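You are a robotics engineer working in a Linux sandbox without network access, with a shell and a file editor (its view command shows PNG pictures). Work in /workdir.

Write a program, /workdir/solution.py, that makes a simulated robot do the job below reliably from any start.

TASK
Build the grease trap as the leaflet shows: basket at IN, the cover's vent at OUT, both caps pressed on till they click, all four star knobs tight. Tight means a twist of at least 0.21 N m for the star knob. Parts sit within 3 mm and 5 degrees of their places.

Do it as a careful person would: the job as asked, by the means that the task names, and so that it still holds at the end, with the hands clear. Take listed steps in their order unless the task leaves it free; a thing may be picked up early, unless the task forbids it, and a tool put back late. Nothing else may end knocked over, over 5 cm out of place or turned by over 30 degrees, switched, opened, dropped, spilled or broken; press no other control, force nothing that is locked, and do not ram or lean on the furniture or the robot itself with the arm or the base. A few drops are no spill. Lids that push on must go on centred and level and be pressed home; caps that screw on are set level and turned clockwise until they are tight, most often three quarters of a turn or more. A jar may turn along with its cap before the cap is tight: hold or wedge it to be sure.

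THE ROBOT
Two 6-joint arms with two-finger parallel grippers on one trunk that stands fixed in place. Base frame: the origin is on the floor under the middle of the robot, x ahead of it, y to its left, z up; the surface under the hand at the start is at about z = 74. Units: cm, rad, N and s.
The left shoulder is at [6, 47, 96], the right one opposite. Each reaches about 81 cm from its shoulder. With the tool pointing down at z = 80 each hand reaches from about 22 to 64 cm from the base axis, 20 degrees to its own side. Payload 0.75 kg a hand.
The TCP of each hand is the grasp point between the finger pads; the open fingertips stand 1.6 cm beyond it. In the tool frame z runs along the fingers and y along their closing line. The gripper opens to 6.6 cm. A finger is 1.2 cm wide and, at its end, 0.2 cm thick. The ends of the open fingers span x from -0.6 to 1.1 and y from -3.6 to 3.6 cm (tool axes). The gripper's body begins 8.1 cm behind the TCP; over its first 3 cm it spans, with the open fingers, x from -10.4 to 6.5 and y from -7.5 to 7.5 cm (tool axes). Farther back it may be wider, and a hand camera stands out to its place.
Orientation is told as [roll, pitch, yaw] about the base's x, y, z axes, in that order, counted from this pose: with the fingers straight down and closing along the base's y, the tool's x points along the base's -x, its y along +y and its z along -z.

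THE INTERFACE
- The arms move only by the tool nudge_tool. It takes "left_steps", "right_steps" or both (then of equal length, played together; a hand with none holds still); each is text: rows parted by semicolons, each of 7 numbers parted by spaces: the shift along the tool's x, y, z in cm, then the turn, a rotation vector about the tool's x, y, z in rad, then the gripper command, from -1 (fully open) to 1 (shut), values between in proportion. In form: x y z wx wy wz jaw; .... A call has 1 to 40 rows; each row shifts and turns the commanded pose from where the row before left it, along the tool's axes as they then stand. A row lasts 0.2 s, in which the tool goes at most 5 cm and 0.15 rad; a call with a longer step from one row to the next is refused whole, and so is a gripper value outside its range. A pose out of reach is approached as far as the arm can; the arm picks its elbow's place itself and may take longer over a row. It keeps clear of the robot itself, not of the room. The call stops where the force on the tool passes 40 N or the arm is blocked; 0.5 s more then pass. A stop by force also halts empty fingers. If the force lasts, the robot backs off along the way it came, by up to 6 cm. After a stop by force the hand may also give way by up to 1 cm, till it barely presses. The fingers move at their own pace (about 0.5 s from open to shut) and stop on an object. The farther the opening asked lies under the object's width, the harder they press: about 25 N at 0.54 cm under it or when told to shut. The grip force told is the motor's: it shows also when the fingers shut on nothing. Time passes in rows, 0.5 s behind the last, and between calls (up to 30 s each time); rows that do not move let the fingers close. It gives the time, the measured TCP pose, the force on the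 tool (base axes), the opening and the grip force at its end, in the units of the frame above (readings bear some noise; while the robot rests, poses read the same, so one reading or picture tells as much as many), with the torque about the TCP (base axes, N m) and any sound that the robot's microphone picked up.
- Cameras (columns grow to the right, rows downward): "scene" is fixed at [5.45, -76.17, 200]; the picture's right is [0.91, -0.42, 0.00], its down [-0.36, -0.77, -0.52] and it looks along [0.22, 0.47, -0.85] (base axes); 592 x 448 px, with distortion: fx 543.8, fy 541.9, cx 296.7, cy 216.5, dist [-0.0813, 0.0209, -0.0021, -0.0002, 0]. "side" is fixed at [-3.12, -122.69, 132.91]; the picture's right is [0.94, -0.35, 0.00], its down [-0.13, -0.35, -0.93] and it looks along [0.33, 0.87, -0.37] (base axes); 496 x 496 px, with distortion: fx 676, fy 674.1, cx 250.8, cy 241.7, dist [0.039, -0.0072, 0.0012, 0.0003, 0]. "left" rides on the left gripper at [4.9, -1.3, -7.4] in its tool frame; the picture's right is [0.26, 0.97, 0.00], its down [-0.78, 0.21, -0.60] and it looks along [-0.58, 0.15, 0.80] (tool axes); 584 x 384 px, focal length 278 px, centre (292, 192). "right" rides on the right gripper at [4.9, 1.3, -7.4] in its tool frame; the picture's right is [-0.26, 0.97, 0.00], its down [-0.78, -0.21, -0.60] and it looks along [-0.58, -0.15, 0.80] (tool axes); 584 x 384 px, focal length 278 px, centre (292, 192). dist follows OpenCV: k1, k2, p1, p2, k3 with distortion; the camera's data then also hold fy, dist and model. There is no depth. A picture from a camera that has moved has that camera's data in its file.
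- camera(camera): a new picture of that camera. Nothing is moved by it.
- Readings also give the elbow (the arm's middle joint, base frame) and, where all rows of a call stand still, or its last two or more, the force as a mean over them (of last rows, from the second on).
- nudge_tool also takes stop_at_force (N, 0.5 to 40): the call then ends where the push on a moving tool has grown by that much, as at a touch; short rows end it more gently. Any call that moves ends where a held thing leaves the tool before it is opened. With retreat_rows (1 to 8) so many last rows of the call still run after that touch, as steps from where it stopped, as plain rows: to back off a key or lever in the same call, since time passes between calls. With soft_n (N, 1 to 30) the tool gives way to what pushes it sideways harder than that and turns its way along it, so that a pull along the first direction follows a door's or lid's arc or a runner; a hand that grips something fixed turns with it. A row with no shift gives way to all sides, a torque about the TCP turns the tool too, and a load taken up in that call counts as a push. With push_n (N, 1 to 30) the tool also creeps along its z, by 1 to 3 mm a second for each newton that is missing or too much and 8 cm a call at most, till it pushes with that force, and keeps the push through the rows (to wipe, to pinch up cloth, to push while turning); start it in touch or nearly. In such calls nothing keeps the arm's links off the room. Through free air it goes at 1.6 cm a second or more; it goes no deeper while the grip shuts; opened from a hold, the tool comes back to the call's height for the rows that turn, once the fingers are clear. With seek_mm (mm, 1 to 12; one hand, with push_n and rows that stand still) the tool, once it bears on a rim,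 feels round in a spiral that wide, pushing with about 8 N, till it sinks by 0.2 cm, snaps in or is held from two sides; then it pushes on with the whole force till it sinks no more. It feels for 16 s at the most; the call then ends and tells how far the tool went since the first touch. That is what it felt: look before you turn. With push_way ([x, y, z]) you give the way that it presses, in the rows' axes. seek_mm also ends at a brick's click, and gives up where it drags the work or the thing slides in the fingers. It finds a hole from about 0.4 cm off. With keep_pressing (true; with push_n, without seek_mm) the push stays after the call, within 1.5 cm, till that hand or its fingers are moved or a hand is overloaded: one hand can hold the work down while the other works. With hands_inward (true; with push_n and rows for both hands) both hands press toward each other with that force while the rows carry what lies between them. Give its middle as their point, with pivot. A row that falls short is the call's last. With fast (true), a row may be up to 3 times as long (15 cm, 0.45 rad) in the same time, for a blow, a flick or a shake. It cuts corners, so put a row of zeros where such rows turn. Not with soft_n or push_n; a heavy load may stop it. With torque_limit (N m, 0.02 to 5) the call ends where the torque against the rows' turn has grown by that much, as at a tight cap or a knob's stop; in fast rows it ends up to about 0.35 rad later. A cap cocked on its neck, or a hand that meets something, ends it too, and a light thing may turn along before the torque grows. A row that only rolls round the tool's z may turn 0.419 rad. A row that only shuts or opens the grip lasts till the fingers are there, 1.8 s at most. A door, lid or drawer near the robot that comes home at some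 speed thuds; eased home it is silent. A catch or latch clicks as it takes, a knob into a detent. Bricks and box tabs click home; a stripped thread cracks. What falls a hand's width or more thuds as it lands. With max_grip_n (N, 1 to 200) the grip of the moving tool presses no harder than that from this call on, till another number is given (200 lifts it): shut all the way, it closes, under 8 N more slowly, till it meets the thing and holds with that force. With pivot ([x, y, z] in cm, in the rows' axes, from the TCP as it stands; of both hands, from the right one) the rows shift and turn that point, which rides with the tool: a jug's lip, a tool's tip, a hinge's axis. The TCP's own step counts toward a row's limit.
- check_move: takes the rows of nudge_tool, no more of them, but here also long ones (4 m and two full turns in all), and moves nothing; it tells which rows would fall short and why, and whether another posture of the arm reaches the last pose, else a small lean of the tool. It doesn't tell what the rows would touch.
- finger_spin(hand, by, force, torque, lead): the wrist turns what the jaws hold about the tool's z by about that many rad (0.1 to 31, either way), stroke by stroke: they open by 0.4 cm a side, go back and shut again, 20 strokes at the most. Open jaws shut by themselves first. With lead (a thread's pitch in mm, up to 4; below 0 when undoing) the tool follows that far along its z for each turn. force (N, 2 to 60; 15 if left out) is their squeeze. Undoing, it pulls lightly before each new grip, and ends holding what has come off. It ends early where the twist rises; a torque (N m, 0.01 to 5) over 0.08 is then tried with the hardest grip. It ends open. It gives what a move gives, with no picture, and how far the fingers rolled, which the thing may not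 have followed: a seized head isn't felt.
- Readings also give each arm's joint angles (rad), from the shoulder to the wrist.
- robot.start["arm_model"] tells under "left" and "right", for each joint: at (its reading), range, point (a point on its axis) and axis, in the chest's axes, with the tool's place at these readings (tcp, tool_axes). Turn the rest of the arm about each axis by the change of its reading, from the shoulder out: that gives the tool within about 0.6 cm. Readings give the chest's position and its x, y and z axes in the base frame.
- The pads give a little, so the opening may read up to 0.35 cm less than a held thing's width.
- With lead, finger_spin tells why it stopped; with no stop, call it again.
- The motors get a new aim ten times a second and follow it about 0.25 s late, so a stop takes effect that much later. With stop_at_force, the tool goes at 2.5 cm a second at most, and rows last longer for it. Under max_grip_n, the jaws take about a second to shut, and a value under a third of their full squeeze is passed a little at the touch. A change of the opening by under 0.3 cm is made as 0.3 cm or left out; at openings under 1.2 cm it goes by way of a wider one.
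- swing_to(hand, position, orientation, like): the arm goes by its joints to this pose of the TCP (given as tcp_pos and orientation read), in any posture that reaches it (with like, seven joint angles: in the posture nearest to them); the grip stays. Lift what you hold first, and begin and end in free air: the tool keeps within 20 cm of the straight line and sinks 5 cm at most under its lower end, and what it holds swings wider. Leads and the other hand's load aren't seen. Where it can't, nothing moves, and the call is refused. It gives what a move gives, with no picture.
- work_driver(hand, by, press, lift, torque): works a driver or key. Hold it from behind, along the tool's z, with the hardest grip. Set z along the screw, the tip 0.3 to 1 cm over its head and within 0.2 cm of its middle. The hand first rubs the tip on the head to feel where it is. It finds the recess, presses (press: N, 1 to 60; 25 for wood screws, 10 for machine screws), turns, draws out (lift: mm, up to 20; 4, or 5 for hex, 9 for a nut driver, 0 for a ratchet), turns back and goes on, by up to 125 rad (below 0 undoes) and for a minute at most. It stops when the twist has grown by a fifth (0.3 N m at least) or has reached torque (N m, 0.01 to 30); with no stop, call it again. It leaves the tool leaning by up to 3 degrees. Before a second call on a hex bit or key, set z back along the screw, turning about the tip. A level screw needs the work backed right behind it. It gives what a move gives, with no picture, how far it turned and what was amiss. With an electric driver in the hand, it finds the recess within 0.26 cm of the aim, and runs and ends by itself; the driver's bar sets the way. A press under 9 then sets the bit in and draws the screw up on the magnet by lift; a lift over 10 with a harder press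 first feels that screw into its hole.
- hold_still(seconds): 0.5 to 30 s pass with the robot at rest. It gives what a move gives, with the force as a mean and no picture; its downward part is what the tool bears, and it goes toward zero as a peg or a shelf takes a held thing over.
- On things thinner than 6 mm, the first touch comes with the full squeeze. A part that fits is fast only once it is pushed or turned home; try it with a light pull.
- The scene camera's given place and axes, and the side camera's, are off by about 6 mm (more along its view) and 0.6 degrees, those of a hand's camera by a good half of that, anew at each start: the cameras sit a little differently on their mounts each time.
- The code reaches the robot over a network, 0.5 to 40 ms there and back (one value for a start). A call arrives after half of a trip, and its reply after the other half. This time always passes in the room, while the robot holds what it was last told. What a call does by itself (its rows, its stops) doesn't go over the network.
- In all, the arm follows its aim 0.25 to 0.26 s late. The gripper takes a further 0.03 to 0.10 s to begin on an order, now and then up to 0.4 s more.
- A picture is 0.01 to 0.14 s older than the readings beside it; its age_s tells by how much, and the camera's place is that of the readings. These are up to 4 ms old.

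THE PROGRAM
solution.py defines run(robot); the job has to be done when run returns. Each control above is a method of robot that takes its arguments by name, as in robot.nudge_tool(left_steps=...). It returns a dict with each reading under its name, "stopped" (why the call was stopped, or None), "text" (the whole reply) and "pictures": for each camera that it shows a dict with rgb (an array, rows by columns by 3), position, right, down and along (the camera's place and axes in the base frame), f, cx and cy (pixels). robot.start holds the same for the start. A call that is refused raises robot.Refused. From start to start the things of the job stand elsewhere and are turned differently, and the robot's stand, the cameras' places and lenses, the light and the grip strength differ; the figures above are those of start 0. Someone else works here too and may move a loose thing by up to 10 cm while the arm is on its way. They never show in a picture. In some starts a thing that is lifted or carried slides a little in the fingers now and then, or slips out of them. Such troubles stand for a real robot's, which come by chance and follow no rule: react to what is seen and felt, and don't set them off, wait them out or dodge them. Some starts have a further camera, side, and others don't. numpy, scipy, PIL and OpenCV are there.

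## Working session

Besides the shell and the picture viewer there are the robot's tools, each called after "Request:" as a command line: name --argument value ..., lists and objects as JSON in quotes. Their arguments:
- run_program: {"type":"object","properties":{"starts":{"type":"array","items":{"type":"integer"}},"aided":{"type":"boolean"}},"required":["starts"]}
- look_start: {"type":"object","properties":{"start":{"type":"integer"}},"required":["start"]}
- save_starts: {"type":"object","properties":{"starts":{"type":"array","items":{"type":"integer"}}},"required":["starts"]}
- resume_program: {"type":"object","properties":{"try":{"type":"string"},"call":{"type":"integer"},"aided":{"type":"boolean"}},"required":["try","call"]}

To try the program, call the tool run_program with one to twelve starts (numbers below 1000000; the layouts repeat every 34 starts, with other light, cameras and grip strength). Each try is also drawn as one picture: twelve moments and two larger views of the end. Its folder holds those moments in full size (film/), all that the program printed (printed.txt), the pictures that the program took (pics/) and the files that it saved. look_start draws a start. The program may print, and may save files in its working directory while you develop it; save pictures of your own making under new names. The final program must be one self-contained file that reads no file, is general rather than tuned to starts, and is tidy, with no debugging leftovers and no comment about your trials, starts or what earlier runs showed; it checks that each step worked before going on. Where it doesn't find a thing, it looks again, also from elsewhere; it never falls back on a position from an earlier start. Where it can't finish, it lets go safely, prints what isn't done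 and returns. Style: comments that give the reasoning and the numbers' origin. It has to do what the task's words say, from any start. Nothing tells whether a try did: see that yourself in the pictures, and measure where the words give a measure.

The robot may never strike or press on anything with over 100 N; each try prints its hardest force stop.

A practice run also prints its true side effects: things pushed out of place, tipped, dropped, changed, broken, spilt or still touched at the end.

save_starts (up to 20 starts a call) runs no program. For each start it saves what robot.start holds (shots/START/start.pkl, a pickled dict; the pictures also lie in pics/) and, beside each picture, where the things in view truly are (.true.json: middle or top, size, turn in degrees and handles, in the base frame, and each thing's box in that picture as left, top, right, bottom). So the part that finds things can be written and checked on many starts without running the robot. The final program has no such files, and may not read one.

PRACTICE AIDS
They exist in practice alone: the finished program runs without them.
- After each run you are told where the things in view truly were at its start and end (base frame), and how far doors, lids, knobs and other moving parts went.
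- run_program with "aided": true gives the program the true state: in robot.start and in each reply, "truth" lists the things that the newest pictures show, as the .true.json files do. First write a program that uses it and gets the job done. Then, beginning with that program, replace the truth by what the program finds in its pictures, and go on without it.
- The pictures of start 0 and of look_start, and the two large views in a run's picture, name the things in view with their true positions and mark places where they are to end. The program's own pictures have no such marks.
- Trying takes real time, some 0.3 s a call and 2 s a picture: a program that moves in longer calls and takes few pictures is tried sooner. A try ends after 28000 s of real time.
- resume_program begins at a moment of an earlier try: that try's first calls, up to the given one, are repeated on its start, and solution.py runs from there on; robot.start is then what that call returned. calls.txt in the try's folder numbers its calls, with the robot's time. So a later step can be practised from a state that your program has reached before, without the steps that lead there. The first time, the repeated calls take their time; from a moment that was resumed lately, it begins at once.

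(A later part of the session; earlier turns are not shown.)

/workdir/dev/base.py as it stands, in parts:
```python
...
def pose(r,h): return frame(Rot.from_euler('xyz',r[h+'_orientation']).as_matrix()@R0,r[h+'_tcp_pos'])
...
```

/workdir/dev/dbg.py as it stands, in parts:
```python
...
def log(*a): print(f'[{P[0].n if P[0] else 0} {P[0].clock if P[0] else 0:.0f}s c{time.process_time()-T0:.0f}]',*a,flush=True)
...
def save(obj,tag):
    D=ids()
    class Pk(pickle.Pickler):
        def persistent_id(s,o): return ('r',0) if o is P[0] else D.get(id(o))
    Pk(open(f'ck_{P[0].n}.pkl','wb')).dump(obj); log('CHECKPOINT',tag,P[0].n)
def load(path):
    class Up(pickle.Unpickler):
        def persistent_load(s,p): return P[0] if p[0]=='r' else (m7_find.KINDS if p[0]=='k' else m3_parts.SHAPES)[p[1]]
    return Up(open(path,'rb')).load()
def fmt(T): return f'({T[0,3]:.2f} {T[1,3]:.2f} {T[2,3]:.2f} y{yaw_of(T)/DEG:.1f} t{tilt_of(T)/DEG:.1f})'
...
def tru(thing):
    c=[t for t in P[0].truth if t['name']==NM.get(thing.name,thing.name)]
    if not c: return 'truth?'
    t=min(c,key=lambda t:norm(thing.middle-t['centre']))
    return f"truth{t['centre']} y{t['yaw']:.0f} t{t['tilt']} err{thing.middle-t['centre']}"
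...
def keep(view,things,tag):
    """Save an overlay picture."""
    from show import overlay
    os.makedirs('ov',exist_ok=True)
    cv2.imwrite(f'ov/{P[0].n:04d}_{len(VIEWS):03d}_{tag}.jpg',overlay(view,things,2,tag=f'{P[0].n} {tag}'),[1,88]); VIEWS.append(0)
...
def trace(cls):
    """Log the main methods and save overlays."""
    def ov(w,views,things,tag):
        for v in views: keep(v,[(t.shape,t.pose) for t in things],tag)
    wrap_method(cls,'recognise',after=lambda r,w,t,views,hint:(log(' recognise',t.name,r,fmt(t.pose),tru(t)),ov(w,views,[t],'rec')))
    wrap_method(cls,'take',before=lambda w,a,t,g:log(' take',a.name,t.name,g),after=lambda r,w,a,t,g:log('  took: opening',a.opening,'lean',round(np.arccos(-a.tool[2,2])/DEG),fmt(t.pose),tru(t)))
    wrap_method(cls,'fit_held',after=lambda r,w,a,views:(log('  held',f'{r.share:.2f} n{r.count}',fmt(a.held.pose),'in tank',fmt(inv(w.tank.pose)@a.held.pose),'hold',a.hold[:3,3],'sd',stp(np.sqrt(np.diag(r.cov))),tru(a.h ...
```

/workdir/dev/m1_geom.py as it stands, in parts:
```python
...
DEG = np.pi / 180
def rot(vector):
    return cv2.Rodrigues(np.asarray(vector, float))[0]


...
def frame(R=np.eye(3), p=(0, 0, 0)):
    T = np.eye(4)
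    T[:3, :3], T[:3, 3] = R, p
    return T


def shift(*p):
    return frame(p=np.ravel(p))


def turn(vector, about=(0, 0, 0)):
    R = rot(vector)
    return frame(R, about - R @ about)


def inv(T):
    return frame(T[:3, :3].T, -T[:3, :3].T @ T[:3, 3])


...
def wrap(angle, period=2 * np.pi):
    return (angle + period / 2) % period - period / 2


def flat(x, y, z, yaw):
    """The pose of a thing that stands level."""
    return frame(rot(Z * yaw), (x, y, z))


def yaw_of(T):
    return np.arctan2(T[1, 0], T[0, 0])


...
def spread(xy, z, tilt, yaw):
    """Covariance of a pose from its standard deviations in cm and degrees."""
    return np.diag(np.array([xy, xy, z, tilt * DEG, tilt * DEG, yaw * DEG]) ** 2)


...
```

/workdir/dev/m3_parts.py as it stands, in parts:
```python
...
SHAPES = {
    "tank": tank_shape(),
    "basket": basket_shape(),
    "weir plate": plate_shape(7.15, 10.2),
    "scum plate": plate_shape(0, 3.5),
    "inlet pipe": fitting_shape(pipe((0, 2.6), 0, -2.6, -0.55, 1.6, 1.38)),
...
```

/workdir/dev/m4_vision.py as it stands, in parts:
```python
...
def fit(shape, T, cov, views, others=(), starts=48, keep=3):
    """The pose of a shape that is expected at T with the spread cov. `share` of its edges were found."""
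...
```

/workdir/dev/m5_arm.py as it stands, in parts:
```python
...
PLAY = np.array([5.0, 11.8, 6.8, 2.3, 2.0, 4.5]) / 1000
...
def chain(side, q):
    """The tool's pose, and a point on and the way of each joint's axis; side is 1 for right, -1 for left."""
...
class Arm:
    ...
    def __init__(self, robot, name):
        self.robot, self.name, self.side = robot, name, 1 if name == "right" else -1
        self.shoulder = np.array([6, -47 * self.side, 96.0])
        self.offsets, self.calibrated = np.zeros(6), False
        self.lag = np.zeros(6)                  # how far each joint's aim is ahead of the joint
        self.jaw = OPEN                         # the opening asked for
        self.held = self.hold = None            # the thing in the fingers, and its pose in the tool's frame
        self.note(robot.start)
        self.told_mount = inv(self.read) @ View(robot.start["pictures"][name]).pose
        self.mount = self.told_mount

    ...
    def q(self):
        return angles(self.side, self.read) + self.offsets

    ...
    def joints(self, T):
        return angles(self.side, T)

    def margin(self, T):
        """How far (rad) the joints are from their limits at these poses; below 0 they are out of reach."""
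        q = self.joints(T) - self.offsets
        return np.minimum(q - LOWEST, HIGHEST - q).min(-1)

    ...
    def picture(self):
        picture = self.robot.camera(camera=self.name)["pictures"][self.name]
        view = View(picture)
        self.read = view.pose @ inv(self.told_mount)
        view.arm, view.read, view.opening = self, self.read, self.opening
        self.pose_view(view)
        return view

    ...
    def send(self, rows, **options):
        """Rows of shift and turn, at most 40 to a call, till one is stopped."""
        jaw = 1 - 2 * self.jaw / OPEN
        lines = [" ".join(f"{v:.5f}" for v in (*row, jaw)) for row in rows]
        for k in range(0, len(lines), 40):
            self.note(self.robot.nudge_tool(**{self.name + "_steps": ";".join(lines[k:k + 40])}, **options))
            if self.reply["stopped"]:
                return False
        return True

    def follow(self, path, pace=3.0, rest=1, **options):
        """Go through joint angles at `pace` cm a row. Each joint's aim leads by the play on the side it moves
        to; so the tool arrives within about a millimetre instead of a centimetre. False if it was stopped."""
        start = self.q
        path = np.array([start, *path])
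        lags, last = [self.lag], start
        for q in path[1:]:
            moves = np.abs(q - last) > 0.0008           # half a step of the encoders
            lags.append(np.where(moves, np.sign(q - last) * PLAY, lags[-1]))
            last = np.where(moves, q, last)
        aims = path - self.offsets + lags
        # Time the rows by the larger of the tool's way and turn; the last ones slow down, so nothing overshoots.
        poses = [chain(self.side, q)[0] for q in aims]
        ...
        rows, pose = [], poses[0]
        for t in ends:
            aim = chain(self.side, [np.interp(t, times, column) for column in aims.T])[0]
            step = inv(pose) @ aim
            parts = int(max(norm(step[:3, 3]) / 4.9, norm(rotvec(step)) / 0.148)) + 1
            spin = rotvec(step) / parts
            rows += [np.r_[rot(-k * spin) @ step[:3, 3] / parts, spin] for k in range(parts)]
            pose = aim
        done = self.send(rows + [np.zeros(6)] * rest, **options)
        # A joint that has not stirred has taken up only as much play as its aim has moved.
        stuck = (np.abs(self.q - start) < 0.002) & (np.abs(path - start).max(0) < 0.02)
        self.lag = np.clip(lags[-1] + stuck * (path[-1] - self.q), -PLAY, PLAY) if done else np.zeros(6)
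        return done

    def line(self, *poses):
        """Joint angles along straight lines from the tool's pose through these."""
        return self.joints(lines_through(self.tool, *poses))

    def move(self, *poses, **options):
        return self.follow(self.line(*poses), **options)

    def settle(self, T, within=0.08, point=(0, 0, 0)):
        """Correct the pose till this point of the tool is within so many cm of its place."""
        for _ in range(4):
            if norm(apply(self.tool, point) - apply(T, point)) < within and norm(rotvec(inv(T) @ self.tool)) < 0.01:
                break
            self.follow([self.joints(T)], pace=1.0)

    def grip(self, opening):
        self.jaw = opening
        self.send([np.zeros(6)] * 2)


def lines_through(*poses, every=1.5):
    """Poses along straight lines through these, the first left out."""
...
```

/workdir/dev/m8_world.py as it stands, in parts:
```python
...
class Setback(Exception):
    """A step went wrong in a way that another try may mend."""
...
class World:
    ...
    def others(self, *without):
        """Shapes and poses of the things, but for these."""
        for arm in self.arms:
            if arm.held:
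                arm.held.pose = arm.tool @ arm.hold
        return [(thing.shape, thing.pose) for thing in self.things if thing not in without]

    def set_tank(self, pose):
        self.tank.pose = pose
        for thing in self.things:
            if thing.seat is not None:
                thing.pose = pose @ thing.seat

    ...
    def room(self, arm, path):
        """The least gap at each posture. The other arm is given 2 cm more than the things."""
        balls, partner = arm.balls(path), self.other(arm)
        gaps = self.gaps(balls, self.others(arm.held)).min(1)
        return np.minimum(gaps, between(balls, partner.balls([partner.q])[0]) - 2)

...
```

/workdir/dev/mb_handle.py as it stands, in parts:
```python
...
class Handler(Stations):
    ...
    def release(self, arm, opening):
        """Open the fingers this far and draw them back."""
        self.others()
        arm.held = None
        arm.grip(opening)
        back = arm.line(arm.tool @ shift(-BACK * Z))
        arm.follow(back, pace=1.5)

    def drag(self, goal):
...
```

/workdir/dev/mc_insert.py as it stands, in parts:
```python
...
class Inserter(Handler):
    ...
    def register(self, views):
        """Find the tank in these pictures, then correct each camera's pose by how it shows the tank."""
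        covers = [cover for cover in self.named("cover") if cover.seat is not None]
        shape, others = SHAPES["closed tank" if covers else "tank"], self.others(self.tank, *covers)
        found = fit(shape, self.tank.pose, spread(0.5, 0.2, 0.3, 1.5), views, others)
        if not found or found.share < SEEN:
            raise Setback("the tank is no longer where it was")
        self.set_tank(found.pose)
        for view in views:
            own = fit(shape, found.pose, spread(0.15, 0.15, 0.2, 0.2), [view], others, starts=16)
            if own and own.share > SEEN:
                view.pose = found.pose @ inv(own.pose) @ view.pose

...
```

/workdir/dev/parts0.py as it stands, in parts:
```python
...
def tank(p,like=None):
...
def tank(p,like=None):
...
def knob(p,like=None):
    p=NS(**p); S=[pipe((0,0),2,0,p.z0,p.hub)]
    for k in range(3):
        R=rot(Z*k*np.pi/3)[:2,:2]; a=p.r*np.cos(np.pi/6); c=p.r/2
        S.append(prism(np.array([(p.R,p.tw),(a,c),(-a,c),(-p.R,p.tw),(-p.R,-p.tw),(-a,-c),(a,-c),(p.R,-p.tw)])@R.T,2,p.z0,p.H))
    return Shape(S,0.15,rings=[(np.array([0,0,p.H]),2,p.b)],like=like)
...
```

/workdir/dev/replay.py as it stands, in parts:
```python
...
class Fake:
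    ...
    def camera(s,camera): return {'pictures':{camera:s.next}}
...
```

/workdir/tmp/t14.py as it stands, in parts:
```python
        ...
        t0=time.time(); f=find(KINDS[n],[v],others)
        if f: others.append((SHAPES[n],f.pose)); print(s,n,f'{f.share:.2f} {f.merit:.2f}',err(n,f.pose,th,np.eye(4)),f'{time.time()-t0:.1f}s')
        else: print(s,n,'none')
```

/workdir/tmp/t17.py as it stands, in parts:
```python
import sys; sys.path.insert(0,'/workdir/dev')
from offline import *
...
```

Request:
resume_program --try "020_start16" --call 163 --aided true

```text
start 16: the program ran to its end; ended at 612 s after 107 calls; force stops 0; side effects: none; picture: runs/021_start16/film.png
truly, at the start (base frame, cm): grease trap tank middle [44.8, 5.1, 81.2], turned -86.0 degrees; strainer basket middle [59.9, -35.8, 80.7], turned -142.0 degrees; weir plate middle [52.5, -13.4, 80.9], turned -90.0 degrees; scum plate middle [52.5, -20.6, 80.9], turned -90.0 degrees; weir plate middle [52.5, -17.0, 80.9], turned -90.0 degrees; scum plate middle [52.5, -24.2, 80.9], turned -90.0 degrees; inlet pipe middle [36.0, -15.9, 79.2], turned -90.0 degrees; outlet tee middle [28.8, -35.4, 76.8], turned 92.0 degrees; grease trap cover middle [50.5, 40.0, 76.8], turned -90.0 degrees; rodding cap middle [32.5, 35.5, 75.9], turned -180.0 degrees; star knob middle [36.3, 59.4, 74.8], turned -79.0 degrees; star knob middle [29.7, 58.6, 74.8], turned 66.0 degrees; star knob middle [36.6, 47.5, 75.6], turned 176.0 degrees; star knob middle [29.3, 44.1, 75.6], turned -38.0 degrees; vent cap middle [31.5, 28.4, 75.6], turned 179.0 degrees; lid board middle [45.0, 40.0, 74.4], turned -90.0 degrees
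truly, at the end (base frame, cm): grease trap tank middle [37.9, 8.7, 81.2], turned -99.0 degrees; strainer basket middle [59.9, -35.8, 80.7], turned -142.0 degrees; weir plate middle [52.5, -13.4, 80.9], turned -90.0 degrees; scum plate middle [52.5, -20.6, 80.9], turned -90.0 degrees; weir plate middle [52.5, -17.0, 80.9], turned -90.0 degrees; scum plate middle [52.5, -24.2, 80.9], turned -90.0 degrees; inlet pipe middle [36.0, -15.9, 79.2], turned -90.0 degrees; outlet tee middle [28.8, -35.4, 76.8], turned 92.0 degrees; grease trap cover middle [37.8, 8.6, 89.0], turned -99.0 degrees; rodding cap middle [32.5, 35.5, 75.9], turned 180.0 degrees; star knob middle [36.3, 59.4, 74.8], turned -79.0 degrees; star knob middle [29.7, 58.6, 74.8], turned 66.0 degrees; star knob middle [36.6, 47.5, 75.6], turned 176.0 degrees; star knob middle [30.6, 20.0, 88.5], turned 53.0 degrees; vent cap middle [31.5, 28.4, 75.6], turned 179.0 degrees; lid board middle [45.0, 40.0, 74.4], turned -90.0 degrees
```

```bash
cd /workdir; cut -c1-260 runs/021*/out.txt
```

```text
[166 350s c0] (-10.10 -9.06 13.19 y-24.6 t1.0) -2.1 [-3.1  3.1  0. ] [-0.04, -0.08, 0.01] 4.02 truth[26.2, 18.0, 88.9] y-174 t0 err[ 0.64  0.09 -0.89] truth[35.3, 8.2, 81.2] y-89 t0 err[ 0.7  -0.16  0.09]
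[172 363s c0] gripped (-10.08 -9.13 13.68 y-144.3 t0.4) 2.1 [ 5.3 -5.7  0.9] [0.13, 0.27, -0.05] 2.81  
[175 382s c0] turned True (-9.77 -8.92 13.54 y-83.4 t0.4) -3.13 [-2.5  3.1  3.8] [-0.13, 0.33, 0.11] 2.81 truth[26.4, 17.8, 88.8] y-113 t0 err[ 0.57 -0.02 -0.44] truth[35.5, 7.9, 81.2] y-89 t0 err[0.5  0.14 0.09]
[182 397s c0] gripped (-9.93 -8.95 13.73 y-144.6 t0.5) 2.08 [ 1.2 -3.3 -0.3] [0.18, 0.04, 0.1] 2.83  
[185 412s c0] turned True (-10.07 -9.18 13.68 y-84.2 t0.5) -3.13 [0.7 0.1 0. ] [-0.24, 0.35, 0.13] 2.83 truth[26.2, 18.0, 88.7] y-41 t0 err[ 0.5   0.08 -0.2 ] truth[35.3, 8.1, 81.2] y-89 t0 err[ 0.7  -0.06  0.09]
[192 427s c0] gripped (-10.17 -9.02 13.29 y-144.9 t0.8) 2.08 [-0.5 -0.4  3.9] [0.01, 0.06, 0.06] 2.73  
[195 441s c0] turned True (-9.84 -9.21 13.69 y-84.7 t0.9) -3.13 [ 1.8 -1.1 -6.7] [-0.11, 0.13, 0.11] 2.7 truth[26.2, 17.6, 89.0] y18 t1 err[ 0.48  0.24 -0.5 ] truth[35.3, 7.9, 81.4] y-89 t1 err[ 0.7   0.14 -0.11]
[202 458s c0] gripped (-9.87 -9.03 13.43 y-144.5 t0.2) 2.09 [ 1.2 -0.8  6. ] [0.09, 0.14, -0.03] 2.81  
[205 478s c0] turned True (-10.41 -9.13 13.47 y-83.8 t1.0) -3.13 [ 0.3  1.  -7.4] [-0.28, 0.15, 0.15] 2.81 truth[26.3, 18.2, 88.6] y81 t0 err[ 0.46  0.2  -0.32] truth[35.2, 8.2, 81.2] y-90 t0 err[ 0.8  -0.16  0.09]
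[212 494s c0] gripped (-10.72 -8.62 13.05 y-143.7 t1.2) 2.09 [-0.9 -1.2  2.7] [0.06, 0.06, 0.03] 0.0  
[215 508s c0] turned True (-9.57 -9.16 13.99 y-84.9 t0.6) -3.13 [ 0.  -0.4 -1.4] [-0.13, -0.04, 0.14] 0.0 truth[29.8, 18.2, 88.5] y96 t0 err[-3.07 -0.62  0.31] truth[37.9, 7.5, 81.2] y-95 t0 err[-1.9   0.54  0.09]
[222 524s c0] gripped (-10.06 -9.01 13.40 y-144.4 t0.8) 2.09 [-0.7  4.2 -0.1] [-0.12, -0.03, -0.02] 0.0  
[225 538s c0] turned True (-9.89 -9.37 13.74 y-84.6 t0.3) -3.13 [ 1.5 -2.4 -0.8] [0.01, 0.04, 0.16] 0.0 truth[30.6, 20.0, 88.5] y53 t0 err[-4.08 -2.11  0.06] truth[37.9, 8.7, 81.2] y-99 t0 err[-1.9  -0.66  0.09]
[232 553s c0] gripped (-9.94 -9.11 13.34 y-144.5 t0.3) 2.09 [ 0.6 -1.2  1.8] [-0.02, 0.01, 0.02] 0.0  
[235 567s c0] turned True (-9.84 -8.81 14.12 y-83.8 t0.4) -3.13 [ 0.4  0.5 -2. ] [-0.05, -0.06, 0.07] 0.0 truth[30.6, 20.0, 88.5] y53 t0 err[-3.53 -2.14  0.44] truth[37.9, 8.7, 81.2] y-99 t0 err[-1.9  -0.66  0.09]
[242 583s c0] gripped (-10.25 -9.24 13.27 y-144.5 t1.3) 2.09 [-0.9  0.6  1.8] [-0.04, -0.04, 0.05] 0.0  
[245 597s c0] turned True (-9.63 -8.67 14.20 y-84.1 t1.0) -3.13 [ 0.5 -0.6 -1.2] [0.0, 0.04, 0.07] 0.0 truth[30.6, 20.0, 88.5] y53 t0 err[-3.39 -2.34  0.52] truth[37.9, 8.7, 81.2] y-99 t0 err[-1.9  -0.66  0.09]
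[246 598s c0] clock: 597.8 | left_tcp_pos: [26.77, 18.01, 90.48] | left_orientation: [0.002, -0.004, 2.284] | left_ft_force: [-0.5, 1.4, -2.1] | left_mean force: [-0.15, 0.34, -1.6] | left_torque: [-0.06, -0.06, 0.13] | left_opening: 4.0 | left_gripper_force: 
[246 598s c0] CHECKPOINT snug 246
[248 599s c0] 0 (-9.56 -8.79 14.22 y-84.4 t1.1) -3.13 [ 0.2  0.8 -1.5] [0.01, 0.06, 0.14] 4.0 truth[30.6, 20.0, 88.5] y53 t0 err[-3.51 -2.42  0.55] truth[37.9, 8.7, 81.2] y-99 t0 err[-1.9  -0.66  0.09]
[250 600s c1] 1 (-9.44 -8.92 14.25 y-85.4 t1.5) -3.13 [-1.3  1.7 -1.2] [-0.03, 0.02, 0.05] 4.0 truth[30.6, 20.0, 88.5] y53 t0 err[-3.65 -2.55  0.57] truth[37.9, 8.7, 81.2] y-99 t0 err[-1.9  -0.66  0.09]
[252 601s c1] 2 (-9.31 -9.06 14.26 y-86.3 t1.9) -3.13 [ 1.  -1.7 -0.2] [0.07, 0.05, 0.14] 4.0 truth[30.6, 20.0, 88.5] y53 t0 err[-3.79 -2.68  0.58] truth[37.9, 8.7, 81.2] y-99 t0 err[-1.9  -0.66  0.09]
[254 602s c1] 3 (-9.30 -9.07 14.26 y-86.3 t1.9) -3.13 [ 0.5 -1.8  0.2] [0.06, 0.06, 0.12] 4.0 truth[30.6, 20.0, 88.5] y53 t0 err[-3.8  -2.69  0.58] truth[37.9, 8.7, 81.2] y-99 t0 err[-1.9  -0.66  0.09]
[256 604s c1] 4 (-9.16 -9.25 14.28 y-86.7 t2.0) -3.13 [ 1.3 -0.3 -0.5] [0.05, 0.08, 0.2] 4.0 truth[30.6, 20.0, 88.5] y53 t0 err[-3.98 -2.83  0.6 ] truth[37.9, 8.7, 81.2] y-99 t0 err[-1.9  -0.66  0.09]
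[258 605s c1] 5 (-9.13 -9.30 14.31 y-87.6 t2.5) -3.13 [ 1.5 -0.4 -1.1] [-0.03, 0.07, 0.08] 4.0 truth[30.6, 20.0, 88.5] y53 t0 err[-4.04 -2.87  0.63] truth[37.9, 8.7, 81.2] y-99 t0 err[-1.9  -0.66  0.09]
[260 606s c1] 6 (-9.07 -9.35 14.31 y-87.9 t2.6) -3.13 [ 0.5 -1.1 -0.9] [0.03, 0.04, 0.24] 4.0 truth[30.6, 20.0, 88.5] y53 t0 err[-4.1  -2.92  0.63] truth[37.9, 8.7, 81.2] y-99 t0 err[-1.9  -0.66  0.09]
[262 607s c1] 7 (-8.90 -9.57 14.33 y-89.2 t3.3) -3.13 [ 2.1 -1.8 -0.4] [0.04, 0.06, 0.14] 4.0 truth[30.6, 20.0, 88.5] y53 t0 err[-4.32 -3.1   0.65] truth[37.9, 8.7, 81.2] y-99 t0 err[-1.9  -0.66  0.09]
[264 608s c1] 8 (-8.90 -9.58 14.33 y-89.2 t3.3) -3.13 [ 1.6 -1.8 -0.4] [0.04, 0.07, 0.14] 4.0 truth[30.6, 20.0, 88.5] y53 t0 err[-4.33 -3.1   0.65] truth[37.9, 8.7, 81.2] y-99 t0 err[-1.9  -0.66  0.09]
[266 610s c1] 9 (-8.76 -9.73 14.35 y-90.2 t4.0) -3.13 [ 1.  -0.4 -0.1] [-0.01, 0.0, 0.03] 4.0 truth[30.6, 20.0, 88.5] y53 t0 err[-4.49 -3.25  0.66] truth[37.9, 8.7, 81.2] y-99 t0 err[-1.9  -0.66  0.09]
[268 611s c1] 10 (-8.76 -9.81 14.38 y-90.4 t3.9) -3.13 [ 0.1 -0.5 -1.2] [-0.08, -0.01, 0.11] 4.0 truth[30.6, 20.0, 88.5] y53 t0 err[-4.57 -3.25  0.69] truth[37.9, 8.7, 81.2] y-99 t0 err[-1.9  -0.66  0.09]
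[270 612s c1] 11 (-8.64 -9.86 14.36 y-91.4 t4.6) -3.13 [ 1.1 -2.4 -0.3] [0.02, 0.06, 0.12] 4.0 truth[30.6, 20.0, 88.5] y53 t0 err[-4.63 -3.36  0.68] truth[37.9, 8.7, 81.2] y-99 t0 err[-1.9  -0.66  0.09]
```

```bash
cd /workdir; python3 - <<'E'
s=open('dev/m5_arm.py').read()
s=s.replace('''    def follow(self, path, pace=3.0, rest=1, **options):
        """Go through joint angles at `pace` cm a row. Each joint's aim leads by the play on the side it moves
        to; so the tool arrives within about a millimetre instead of a centimetre. False if it was stopped."""
        start = self.q
''','''    def follow(self, path, pace=3.0, bound=False, **options):
        """Go through joint angles at `pace` cm a row. Each joint's aim leads by the play on the side it moves
        to; so the tool arrives within about a millimetre instead of a centimetre. A hand that is `bound` by
        what it touches goes on from its last target, else its push would add up. False if it was stopped."""
        start = self.target if bound else self.q
''')
s=s.replace("[np.zeros(6)] * rest, **options)","[np.zeros(6)], **options)")
s=s.replace('''        self.lag = np.clip(lags[-1] + stuck * (path[-1] - self.q), -PLAY, PLAY) if done else np.zeros(6)
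        return done
''','''        if done:
            self.lag = np.clip(lags[-1] + stuck * (path[-1] - self.q), -PLAY, PLAY)
            self.target = path[-1] + lags[-1] - self.lag
        return done
''')
s=s.replace('''            if self.reply["stopped"]:
                return False
''','''            if self.reply["stopped"]:           # the robot then aims where it is
                self.target, self.lag = self.q, np.zeros(6)
                return False
''')
s=s.replace('''        self.told_mount = inv(self.read)''','''        self.target = self.q
        self.told_mount = inv(self.read)''')
s=s.replace('''    def line(self, *poses):
        """Joint angles along straight lines from the tool's pose through these."""
        return self.joints(lines_through(self.tool, *poses))

    def move(self, *poses, **options):
        return self.follow(self.line(*poses), **options)
''','''    def move(self, *poses, bound=False, **options):
        """Straight lines through these poses."""
        start = chain(self.side, self.target)[0] if bound else self.tool
        return self.follow(self.joints(lines_through(start, *poses)), bound=bound, **options)
''')
open('dev/m5_arm.py','w').write(s)
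s=open('dev/mb_handle.py').read()
s=s.replace('''        back = arm.line(arm.tool @ shift(-BACK * Z))
        arm.follow(back, pace=1.5)
''','''        arm.move(arm.tool @ shift(-BACK * Z), pace=1.5)
''')
open('dev/mb_handle.py','w').write(s)
E
cat > dev/md_knob.py <<'E'
from mc_insert import *
# ======================================================================================
# Star knobs: about five turns of 1 mm each, in strokes as long as the arm's reach allows.
# ======================================================================================
LOBE = np.pi / 3
PITCH = 0.1


def spanner(lean):
    """The tool in the knob's frame: across two flats, the fingertips level with the star's underside."""
    z = rot(Y * lean) @ -Z
    return frame(np.c_[np.cross(Y, z), Y, z], 0.7 * Z + 0.6 * abs(np.sin(lean)) * Z - 1.45 * z)


class Screwer(Inserter):
    def stroke_range(self, arm, axis):
        """The lean of the hand, and the turns about the axis (from, down to) through which it can go."""
        angles, best = np.arange(0, 4 * np.pi, 5 * DEG), (-np.inf,)
        for lean in np.arange(-30, 31, 5) * DEG:
            tools = np.array([axis @ turn(angle * Z) @ spanner(lean) for angle in angles])
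            free = arm.margin(tools) > 0.04
            free[free] = self.room(arm, arm.joints(tools[free])) > 0.1 if free.any() else False
            edges = np.flatnonzero(np.diff(np.r_[0, free, 0])).reshape(-1, 2)
            for first, last in edges:
                worth = min(np.log((last - first) * 5 * DEG / LOBE), 1.7) - 4 * abs(lean)
                if (last - first) * 5 * DEG > 1.3 * LOBE:
                    best = max(best, (worth, lean, angles[last - 1], angles[first]))
        if len(best) == 1:
            raise Setback(f"the {arm.name} hand cannot turn a knob there")
        return best[1:]
E
cat > solution.py <<'E'
import os
os.environ['OMP_NUM_THREADS']=os.environ['OPENBLAS_NUM_THREADS']='1'
import sys; sys.path.insert(0,'/workdir/dev')
from md_knob import *
from dbg import *
cv2.setNumThreads(1)
trace(Inserter)
def short(r): return ' | '.join(l for l in r['text'].split('\n') if not l.startswith(('right_','chest','left_elbow','left joints','right joints')))
def run(robot):
    robot=start(robot,163)
    try:
        w=load('/workdir/runs/020_start16/ck_163.pkl'); w.__class__=Screwer; arm=w.left; knob=arm.held
        for a in w.arms: a.target=a.q
        def now(cam=False):
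            if cam: robot.camera(camera='right')
            return fmt(inv(w.tank.pose)@arm.tool),arm.q[5].round(2),arm.force,arm.reply['left_torque'],arm.opening,tru(knob)[:38] if cam else '',tru(w.tank)[:32] if cam else ''
        w.others(); knob.seat=flat(-10,-8.9,13.9,yaw_of(inv(w.tank.pose)@knob.pose)); arm.held=None; w.set_tank(w.tank.pose)
        arm.grip(4.2)
        axis=lambda:w.tank.pose@shift(-10,-8.9,13.55)
        w.things.remove(knob); lean,first,last=w.stroke_range(arm,axis()); w.things.append(knob); log(lean,first,last)
        tool=lambda a:axis()@turn(a*Z)@spanner(lean)
        arc=lambda a,b:arm.joints(np.array([tool(x) for x in np.linspace(a,b,int(abs(b-a)/0.1)+2)[1:]]))
        a=last+(yaw_of(inv(w.tank.pose)@arm.tool@inv(spanner(lean)))-last)%(2*np.pi)
        for n in range(9):
            a0=first-(first-yaw_of(knob.seat))%LOBE
            arm.follow(arc(a,a0),pace=3.2)
            v=[w.picture(arm)]; w.register(v)
            f=fit(knob.shape,knob.pose,spread(0.1,0.15,0.5,6),v,w.others(knob)); log(' knob',f'{f.share:.2f}',fmt(inv(w.tank.pose)@f.pose),'tank',fmt(w.tank.pose)); keep(v[0],[(knob.shape,f.pose),(SHAPES['closed tank'],w.tank.pose)],'k')
            knob.seat=flat(-10,-8.9,(inv(w.tank.pose)@f.pose)[2,3],yaw_of(inv(w.tank.pose)@f.pose)); w.set_tank(w.tank.pose)
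            a0+=wrap(yaw_of(knob.seat)-a0,LOBE)
            arm.settle(tool(a0))
            arm.grip(0); log('gripped',*now())
            ok=arm.follow(arc(a0,last),pace=3.2,bound=True,torque_limit=0.15); log('turned',ok,*now(True))
            if not ok: break
            a=last; knob.seat=flat(-10,-8.9,knob.seat[2,3]-0.08,last); w.set_tank(w.tank.pose)
            arm.grip(4.2)
        log(short(arm.reply))
        save(w,'snug')
        for k in range(10):
            arm.send([np.r_[0,0,0,0,0,0.02],np.zeros(6),np.zeros(6)]); log(k,*now(True))
    except Exception: log(traceback.format_exc())
E
```

```text
(no output)
```

Request:
resume_program --try "020_start16" --call 163 --aided true

```text
start 16: the program ran to its end; ended at 577 s after 100 calls; force stops 0; side effects: gt knob3 is still touched; picture: runs/022_start16/film.png
truly, at the start (base frame, cm): grease trap tank middle [44.8, 5.1, 81.2], turned -86.0 degrees; strainer basket middle [59.9, -35.8, 80.7], turned -142.0 degrees; weir plate middle [52.5, -13.4, 80.9], turned -90.0 degrees; scum plate middle [52.5, -20.6, 80.9], turned -90.0 degrees; weir plate middle [52.5, -17.0, 80.9], turned -90.0 degrees; scum plate middle [52.5, -24.2, 80.9], turned -90.0 degrees; inlet pipe middle [36.0, -15.9, 79.2], turned -90.0 degrees; outlet tee middle [28.8, -35.4, 76.8], turned 92.0 degrees; grease trap cover middle [50.5, 40.0, 76.8], turned -90.0 degrees; rodding cap middle [32.5, 35.5, 75.9], turned -180.0 degrees; star knob middle [36.3, 59.4, 74.8], turned -79.0 degrees; star knob middle [29.7, 58.6, 74.8], turned 66.0 degrees; star knob middle [36.6, 47.5, 75.6], turned 176.0 degrees; star knob middle [29.3, 44.1, 75.6], turned -38.0 degrees; vent cap middle [31.5, 28.4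, 75.6], turned 179.0 degrees; lid board middle [45.0, 40.0, 74.4], turned -90.0 degrees
truly, at the end (base frame, cm): grease trap tank middle [34.3, 8.6, 81.2], turned -87.0 degrees; strainer basket middle [59.9, -35.8, 80.7], turned -142.0 degrees; weir plate middle [52.5, -13.4, 80.9], turned -90.0 degrees; scum plate middle [52.5, -20.6, 80.9], turned -90.0 degrees; weir plate middle [52.5, -17.0, 80.9], turned -90.0 degrees; scum plate middle [52.5, -24.2, 80.9], turned -90.0 degrees; inlet pipe middle [36.0, -15.9, 79.2], turned -90.0 degrees; outlet tee middle [28.8, -35.4, 76.8], turned 92.0 degrees; grease trap cover middle [34.3, 8.5, 89.0], turned -87.0 degrees; rodding cap middle [32.5, 35.5, 75.9], turned 180.0 degrees; star knob middle [36.3, 59.4, 74.8], turned -79.0 degrees; star knob middle [29.7, 58.6, 74.8], turned 66.0 degrees; star knob middle [36.6, 47.5, 75.6], turned 176.0 degrees; star knob middle [24.9, 18.1, 88.3], turned -77.0 degrees; vent cap middle [31.5, 28.4, 75.6], turned 179.0 degrees; lid board middle [45.0, 40.0, 74.4], turned -90.0 degrees
```

```bash
cd /workdir; cut -c1-260 runs/022*/out.txt
```

```text
[164 349s c1] 0.0 9.686577348568528 4.014257279586958
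[166 357s c1]  knob 0.42 (-9.88 -8.81 13.95 y-24.1 t0.2) tank (35.69 8.19 74.26 y-89.4 t0.4)
[171 364s c1] gripped (-10.07 -8.81 15.50 y-24.0 t179.7) 2.12 [ 2.5 -0.7  5.7] [0.08, 0.13, -0.07] 2.81  
[173 376s c1] turned True (-10.10 -9.00 15.40 y50.3 t179.6) -2.87 [-0.7  0.5  5.5] [-0.13, 0.27, 0.08] 2.81 truth[26.0, 18.2, 88.8] y-100 t0 err[  truth[35.1, 8.3, 81.2] y-89 t0 e
[176 386s c1]  knob 0.46 (-9.84 -8.80 13.94 y-130.6 t0.3) tank (35.58 8.31 74.29 y-89.1 t0.4)
[181 392s c1] gripped (-10.07 -8.85 15.60 y-10.0 t179.6) 2.36 [-3.3  3.6 -0.9] [-0.15, -0.19, -0.04] 2.7  
[183 405s c1] turned True (-9.93 -8.97 15.52 y50.4 t179.4) -2.86 [-2.2  4.4  0. ] [-0.32, -0.04, 0.12] 2.7 truth[25.9, 18.0, 88.7] y-38 t0 err[0. truth[35.1, 8.3, 81.2] y-89 t0 e
[186 415s c1]  knob 0.47 (-9.85 -8.81 13.86 y-129.4 t0.2) tank (35.49 8.23 74.28 y-88.9 t0.4)
[191 420s c1] gripped (-10.13 -8.97 15.73 y-9.2 t179.9) 2.39 [ 2.2 -2.4 -0.7] [-0.21, -0.12, -0.05] 2.81  
[193 434s c2] turned True (-10.31 -9.04 15.66 y50.9 t179.6) -2.85 [-0.3  0.2  0.3] [-0.29, 0.03, 0.1] 2.81 truth[25.8, 18.3, 88.6] y25 t0 err[ 0. truth[34.9, 8.6, 81.2] y-89 t0 e
[196 443s c2]  knob 0.43 (-9.86 -8.78 13.78 y-144.8 t0.4) tank (35.19 8.25 74.29 y-87.8 t0.4)
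[201 450s c2] gripped (-10.08 -8.84 15.59 y-25.2 t179.6) 2.14 [-2.3  0.9  2.6] [-0.15, -0.13, 0.05] 2.7  
[203 458s c2] turned True (-10.15 -8.91 15.49 y49.9 t179.3) -2.83 [-1.2  0.8  5.3] [-0.24, 0.02, 0.14] 2.7 truth[25.4, 18.0, 88.6] y143 t0 err[ 0 truth[34.7, 8.4, 81.2] y-88 t0 e
[206 468s c2]  knob 0.45 (-9.89 -8.81 13.70 y-129.8 t0.2) tank (35.10 8.35 74.31 y-87.7 t0.4)
[211 474s c2] gripped (-10.11 -8.87 15.66 y-9.6 t179.6) 2.41 [-2.   1.3  2.2] [-0.1, -0.14, -0.09] 2.81  
[213 487s c2] turned True (-10.20 -8.92 15.61 y50.7 t179.2) -2.82 [-1.8  1.4  3.4] [-0.25, 0.01, 0.09] 2.81 truth[25.3, 18.2, 88.5] y-155 t0 err[  truth[34.6, 8.6, 81.2] y-88 t0 e
[216 496s c2]  knob 0.46 (-9.92 -8.82 13.61 y-126.9 t0.2) tank (35.00 8.49 74.28 y-87.9 t0.3)
[221 502s c2] gripped (-9.93 -8.99 15.58 y-6.9 t179.5) 2.47 [-2.7  3.8  0.4] [-0.13, -0.14, -0.05] 2.81  
[223 515s c2] turned True (-9.79 -9.04 15.53 y50.3 t179.5) -2.82 [-0.3  2.4 -0.6] [-0.28, 0.17, 0.12] 2.81 truth[25.0, 18.0, 88.4] y-98 t0 err[0. truth[34.4, 8.5, 81.2] y-87 t0 e
[226 525s c2]  knob 0.44 (-9.90 -8.87 13.57 y-130.4 t0.2) tank (34.86 8.37 74.27 y-87.4 t0.3)
[231 531s c2] gripped (-10.03 -8.97 15.68 y-10.8 t179.9) 2.4 [ 2.7 -5.8 -0.3] [0.21, -0.03, -0.04] 2.7  
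[233 545s c2] turned True (-10.03 -8.89 15.86 y50.7 t179.7) -2.81 [ 1.2 -1.8 -2.5] [0.1, 0.29, 0.14] 2.7 truth[25.0, 18.0, 88.5] y-36 t1 err[0. truth[34.4, 8.6, 81.3] y-87 t1 e
[236 555s c2]  knob 0.43 (-9.95 -8.91 13.45 y-128.9 t0.2) tank (34.82 8.44 74.29 y-87.3 t0.3)
[241 562s c2] gripped (-10.11 -8.90 15.38 y-9.0 t179.6) 2.44 [1.6 0.2 6.4] [0.02, 0.31, -0.08] 2.81  
[242 566s c2]    STOP nudge_tool stopped in row 6 (left hand): the torque grew by the amount asked; the commanded pose is now the measured one
[243 566s c3] turned False (-10.10 -8.88 15.37 y-46.1 t179.6) 1.79 [-1.1  1.  -3.2] [-0.12, -0.06, -0.23] 2.81 truth[24.9, 18.1, 88.3] y-72 t0 err[ 0 truth[34.3, 8.6, 81.2] y-87 t0 e
[243 566s c3] clock: 565.5 | left_tcp_pos: [25.11, 18.57, 89.79] | left_orientation: [0.028, 0.001, 0.904] | left_ft_force: [-1.1, 1.0, -3.2] | left_torque: [-0.12, -0.06, -0.23] | left_opening: 2.81 | left_gripper_force: 29.8 | left_joint angles: [0.974, 0.10
[243 566s c3] CHECKPOINT snug 243
[245 567s c3] 0 (-10.10 -8.88 15.37 y-46.0 t179.6) 1.79 [ 0.5 -0.8  0.3] [-0.05, 0.04, 0.12] 2.81 truth[24.9, 18.1, 88.3] y-72 t0 err[ 0 truth[34.3, 8.6, 81.2] y-87 t0 e
[247 568s c3] 1 (-10.10 -8.87 15.37 y-46.8 t179.6) 1.78 [-0.1 -0.3  1.2] [-0.02, -0.02, 0.21] 2.81 truth[24.9, 18.1, 88.3] y-73 t0 err[ 0 truth[34.3, 8.6, 81.2] y-87 t0 e
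[249 569s c3] 2 (-10.10 -8.87 15.37 y-48.2 t179.6) 1.76 [-1.7  1.  -1.5] [-0.14, -0.15, 0.25] 2.81 truth[24.9, 18.1, 88.3] y-74 t0 err[ 0 truth[34.3, 8.6, 81.2] y-87 t0 e
[251 570s c3] 3 (-10.10 -8.87 15.37 y-49.1 t179.7) 1.74 [-0.1 -0.6 -1. ] [-0.09, -0.12, 0.21] 2.81 truth[24.9, 18.1, 88.3] y-75 t0 err[ 0 truth[34.3, 8.6, 81.2] y-87 t0 e
[253 571s c3] 4 (-10.10 -8.87 15.37 y-50.5 t179.6) 1.72 [ 0.5 -0.6  0. ] [-0.14, -0.11, 0.2] 2.81 truth[24.9, 18.1, 88.3] y-76 t0 err[ 0 truth[34.3, 8.6, 81.2] y-87 t0 e
[255 572s c3] 5 (-10.10 -8.86 15.37 y-51.4 t179.6) 1.7 [-0.9 -1.4 -0.7] [-0.15, -0.15, 0.21] 2.81 truth[24.9, 18.1, 88.3] y-76 t0 err[ 0 truth[34.3, 8.6, 81.2] y-87 t0 e
[257 574s c3] 6 (-10.10 -8.86 15.37 y-52.8 t179.7) 1.67 [ 0.3 -0.6  1.5] [0.08, 0.1, 0.23] 2.81 truth[24.9, 18.1, 88.3] y-76 t0 err[ 0 truth[34.3, 8.6, 81.2] y-87 t0 e
[259 575s c3] 7 (-10.11 -8.86 15.37 y-53.7 t179.6) 1.66 [ 0.  -1.5 -1.7] [-0.11, -0.14, 0.19] 2.78 truth[24.9, 18.1, 88.3] y-77 t0 err[ 0 truth[34.3, 8.6, 81.2] y-87 t0 e
[261 576s c3] 8 (-10.11 -8.87 15.37 y-55.2 t179.6) 1.63 [ 0.  -1.7 -0.2] [0.04, 0.06, 0.22] 2.78 truth[24.9, 18.1, 88.3] y-77 t0 err[ 0 truth[34.3, 8.6, 81.2] y-87 t0 e
[263 577s c3] 9 (-10.11 -8.87 15.37 y-55.9 t179.6) 1.62 [-0.8  1.  -1.3] [0.01, 0.07, 0.21] 2.78 truth[24.9, 18.1, 88.3] y-77 t0 err[ 0 truth[34.3, 8.6, 81.2] y-87 t0 e
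```

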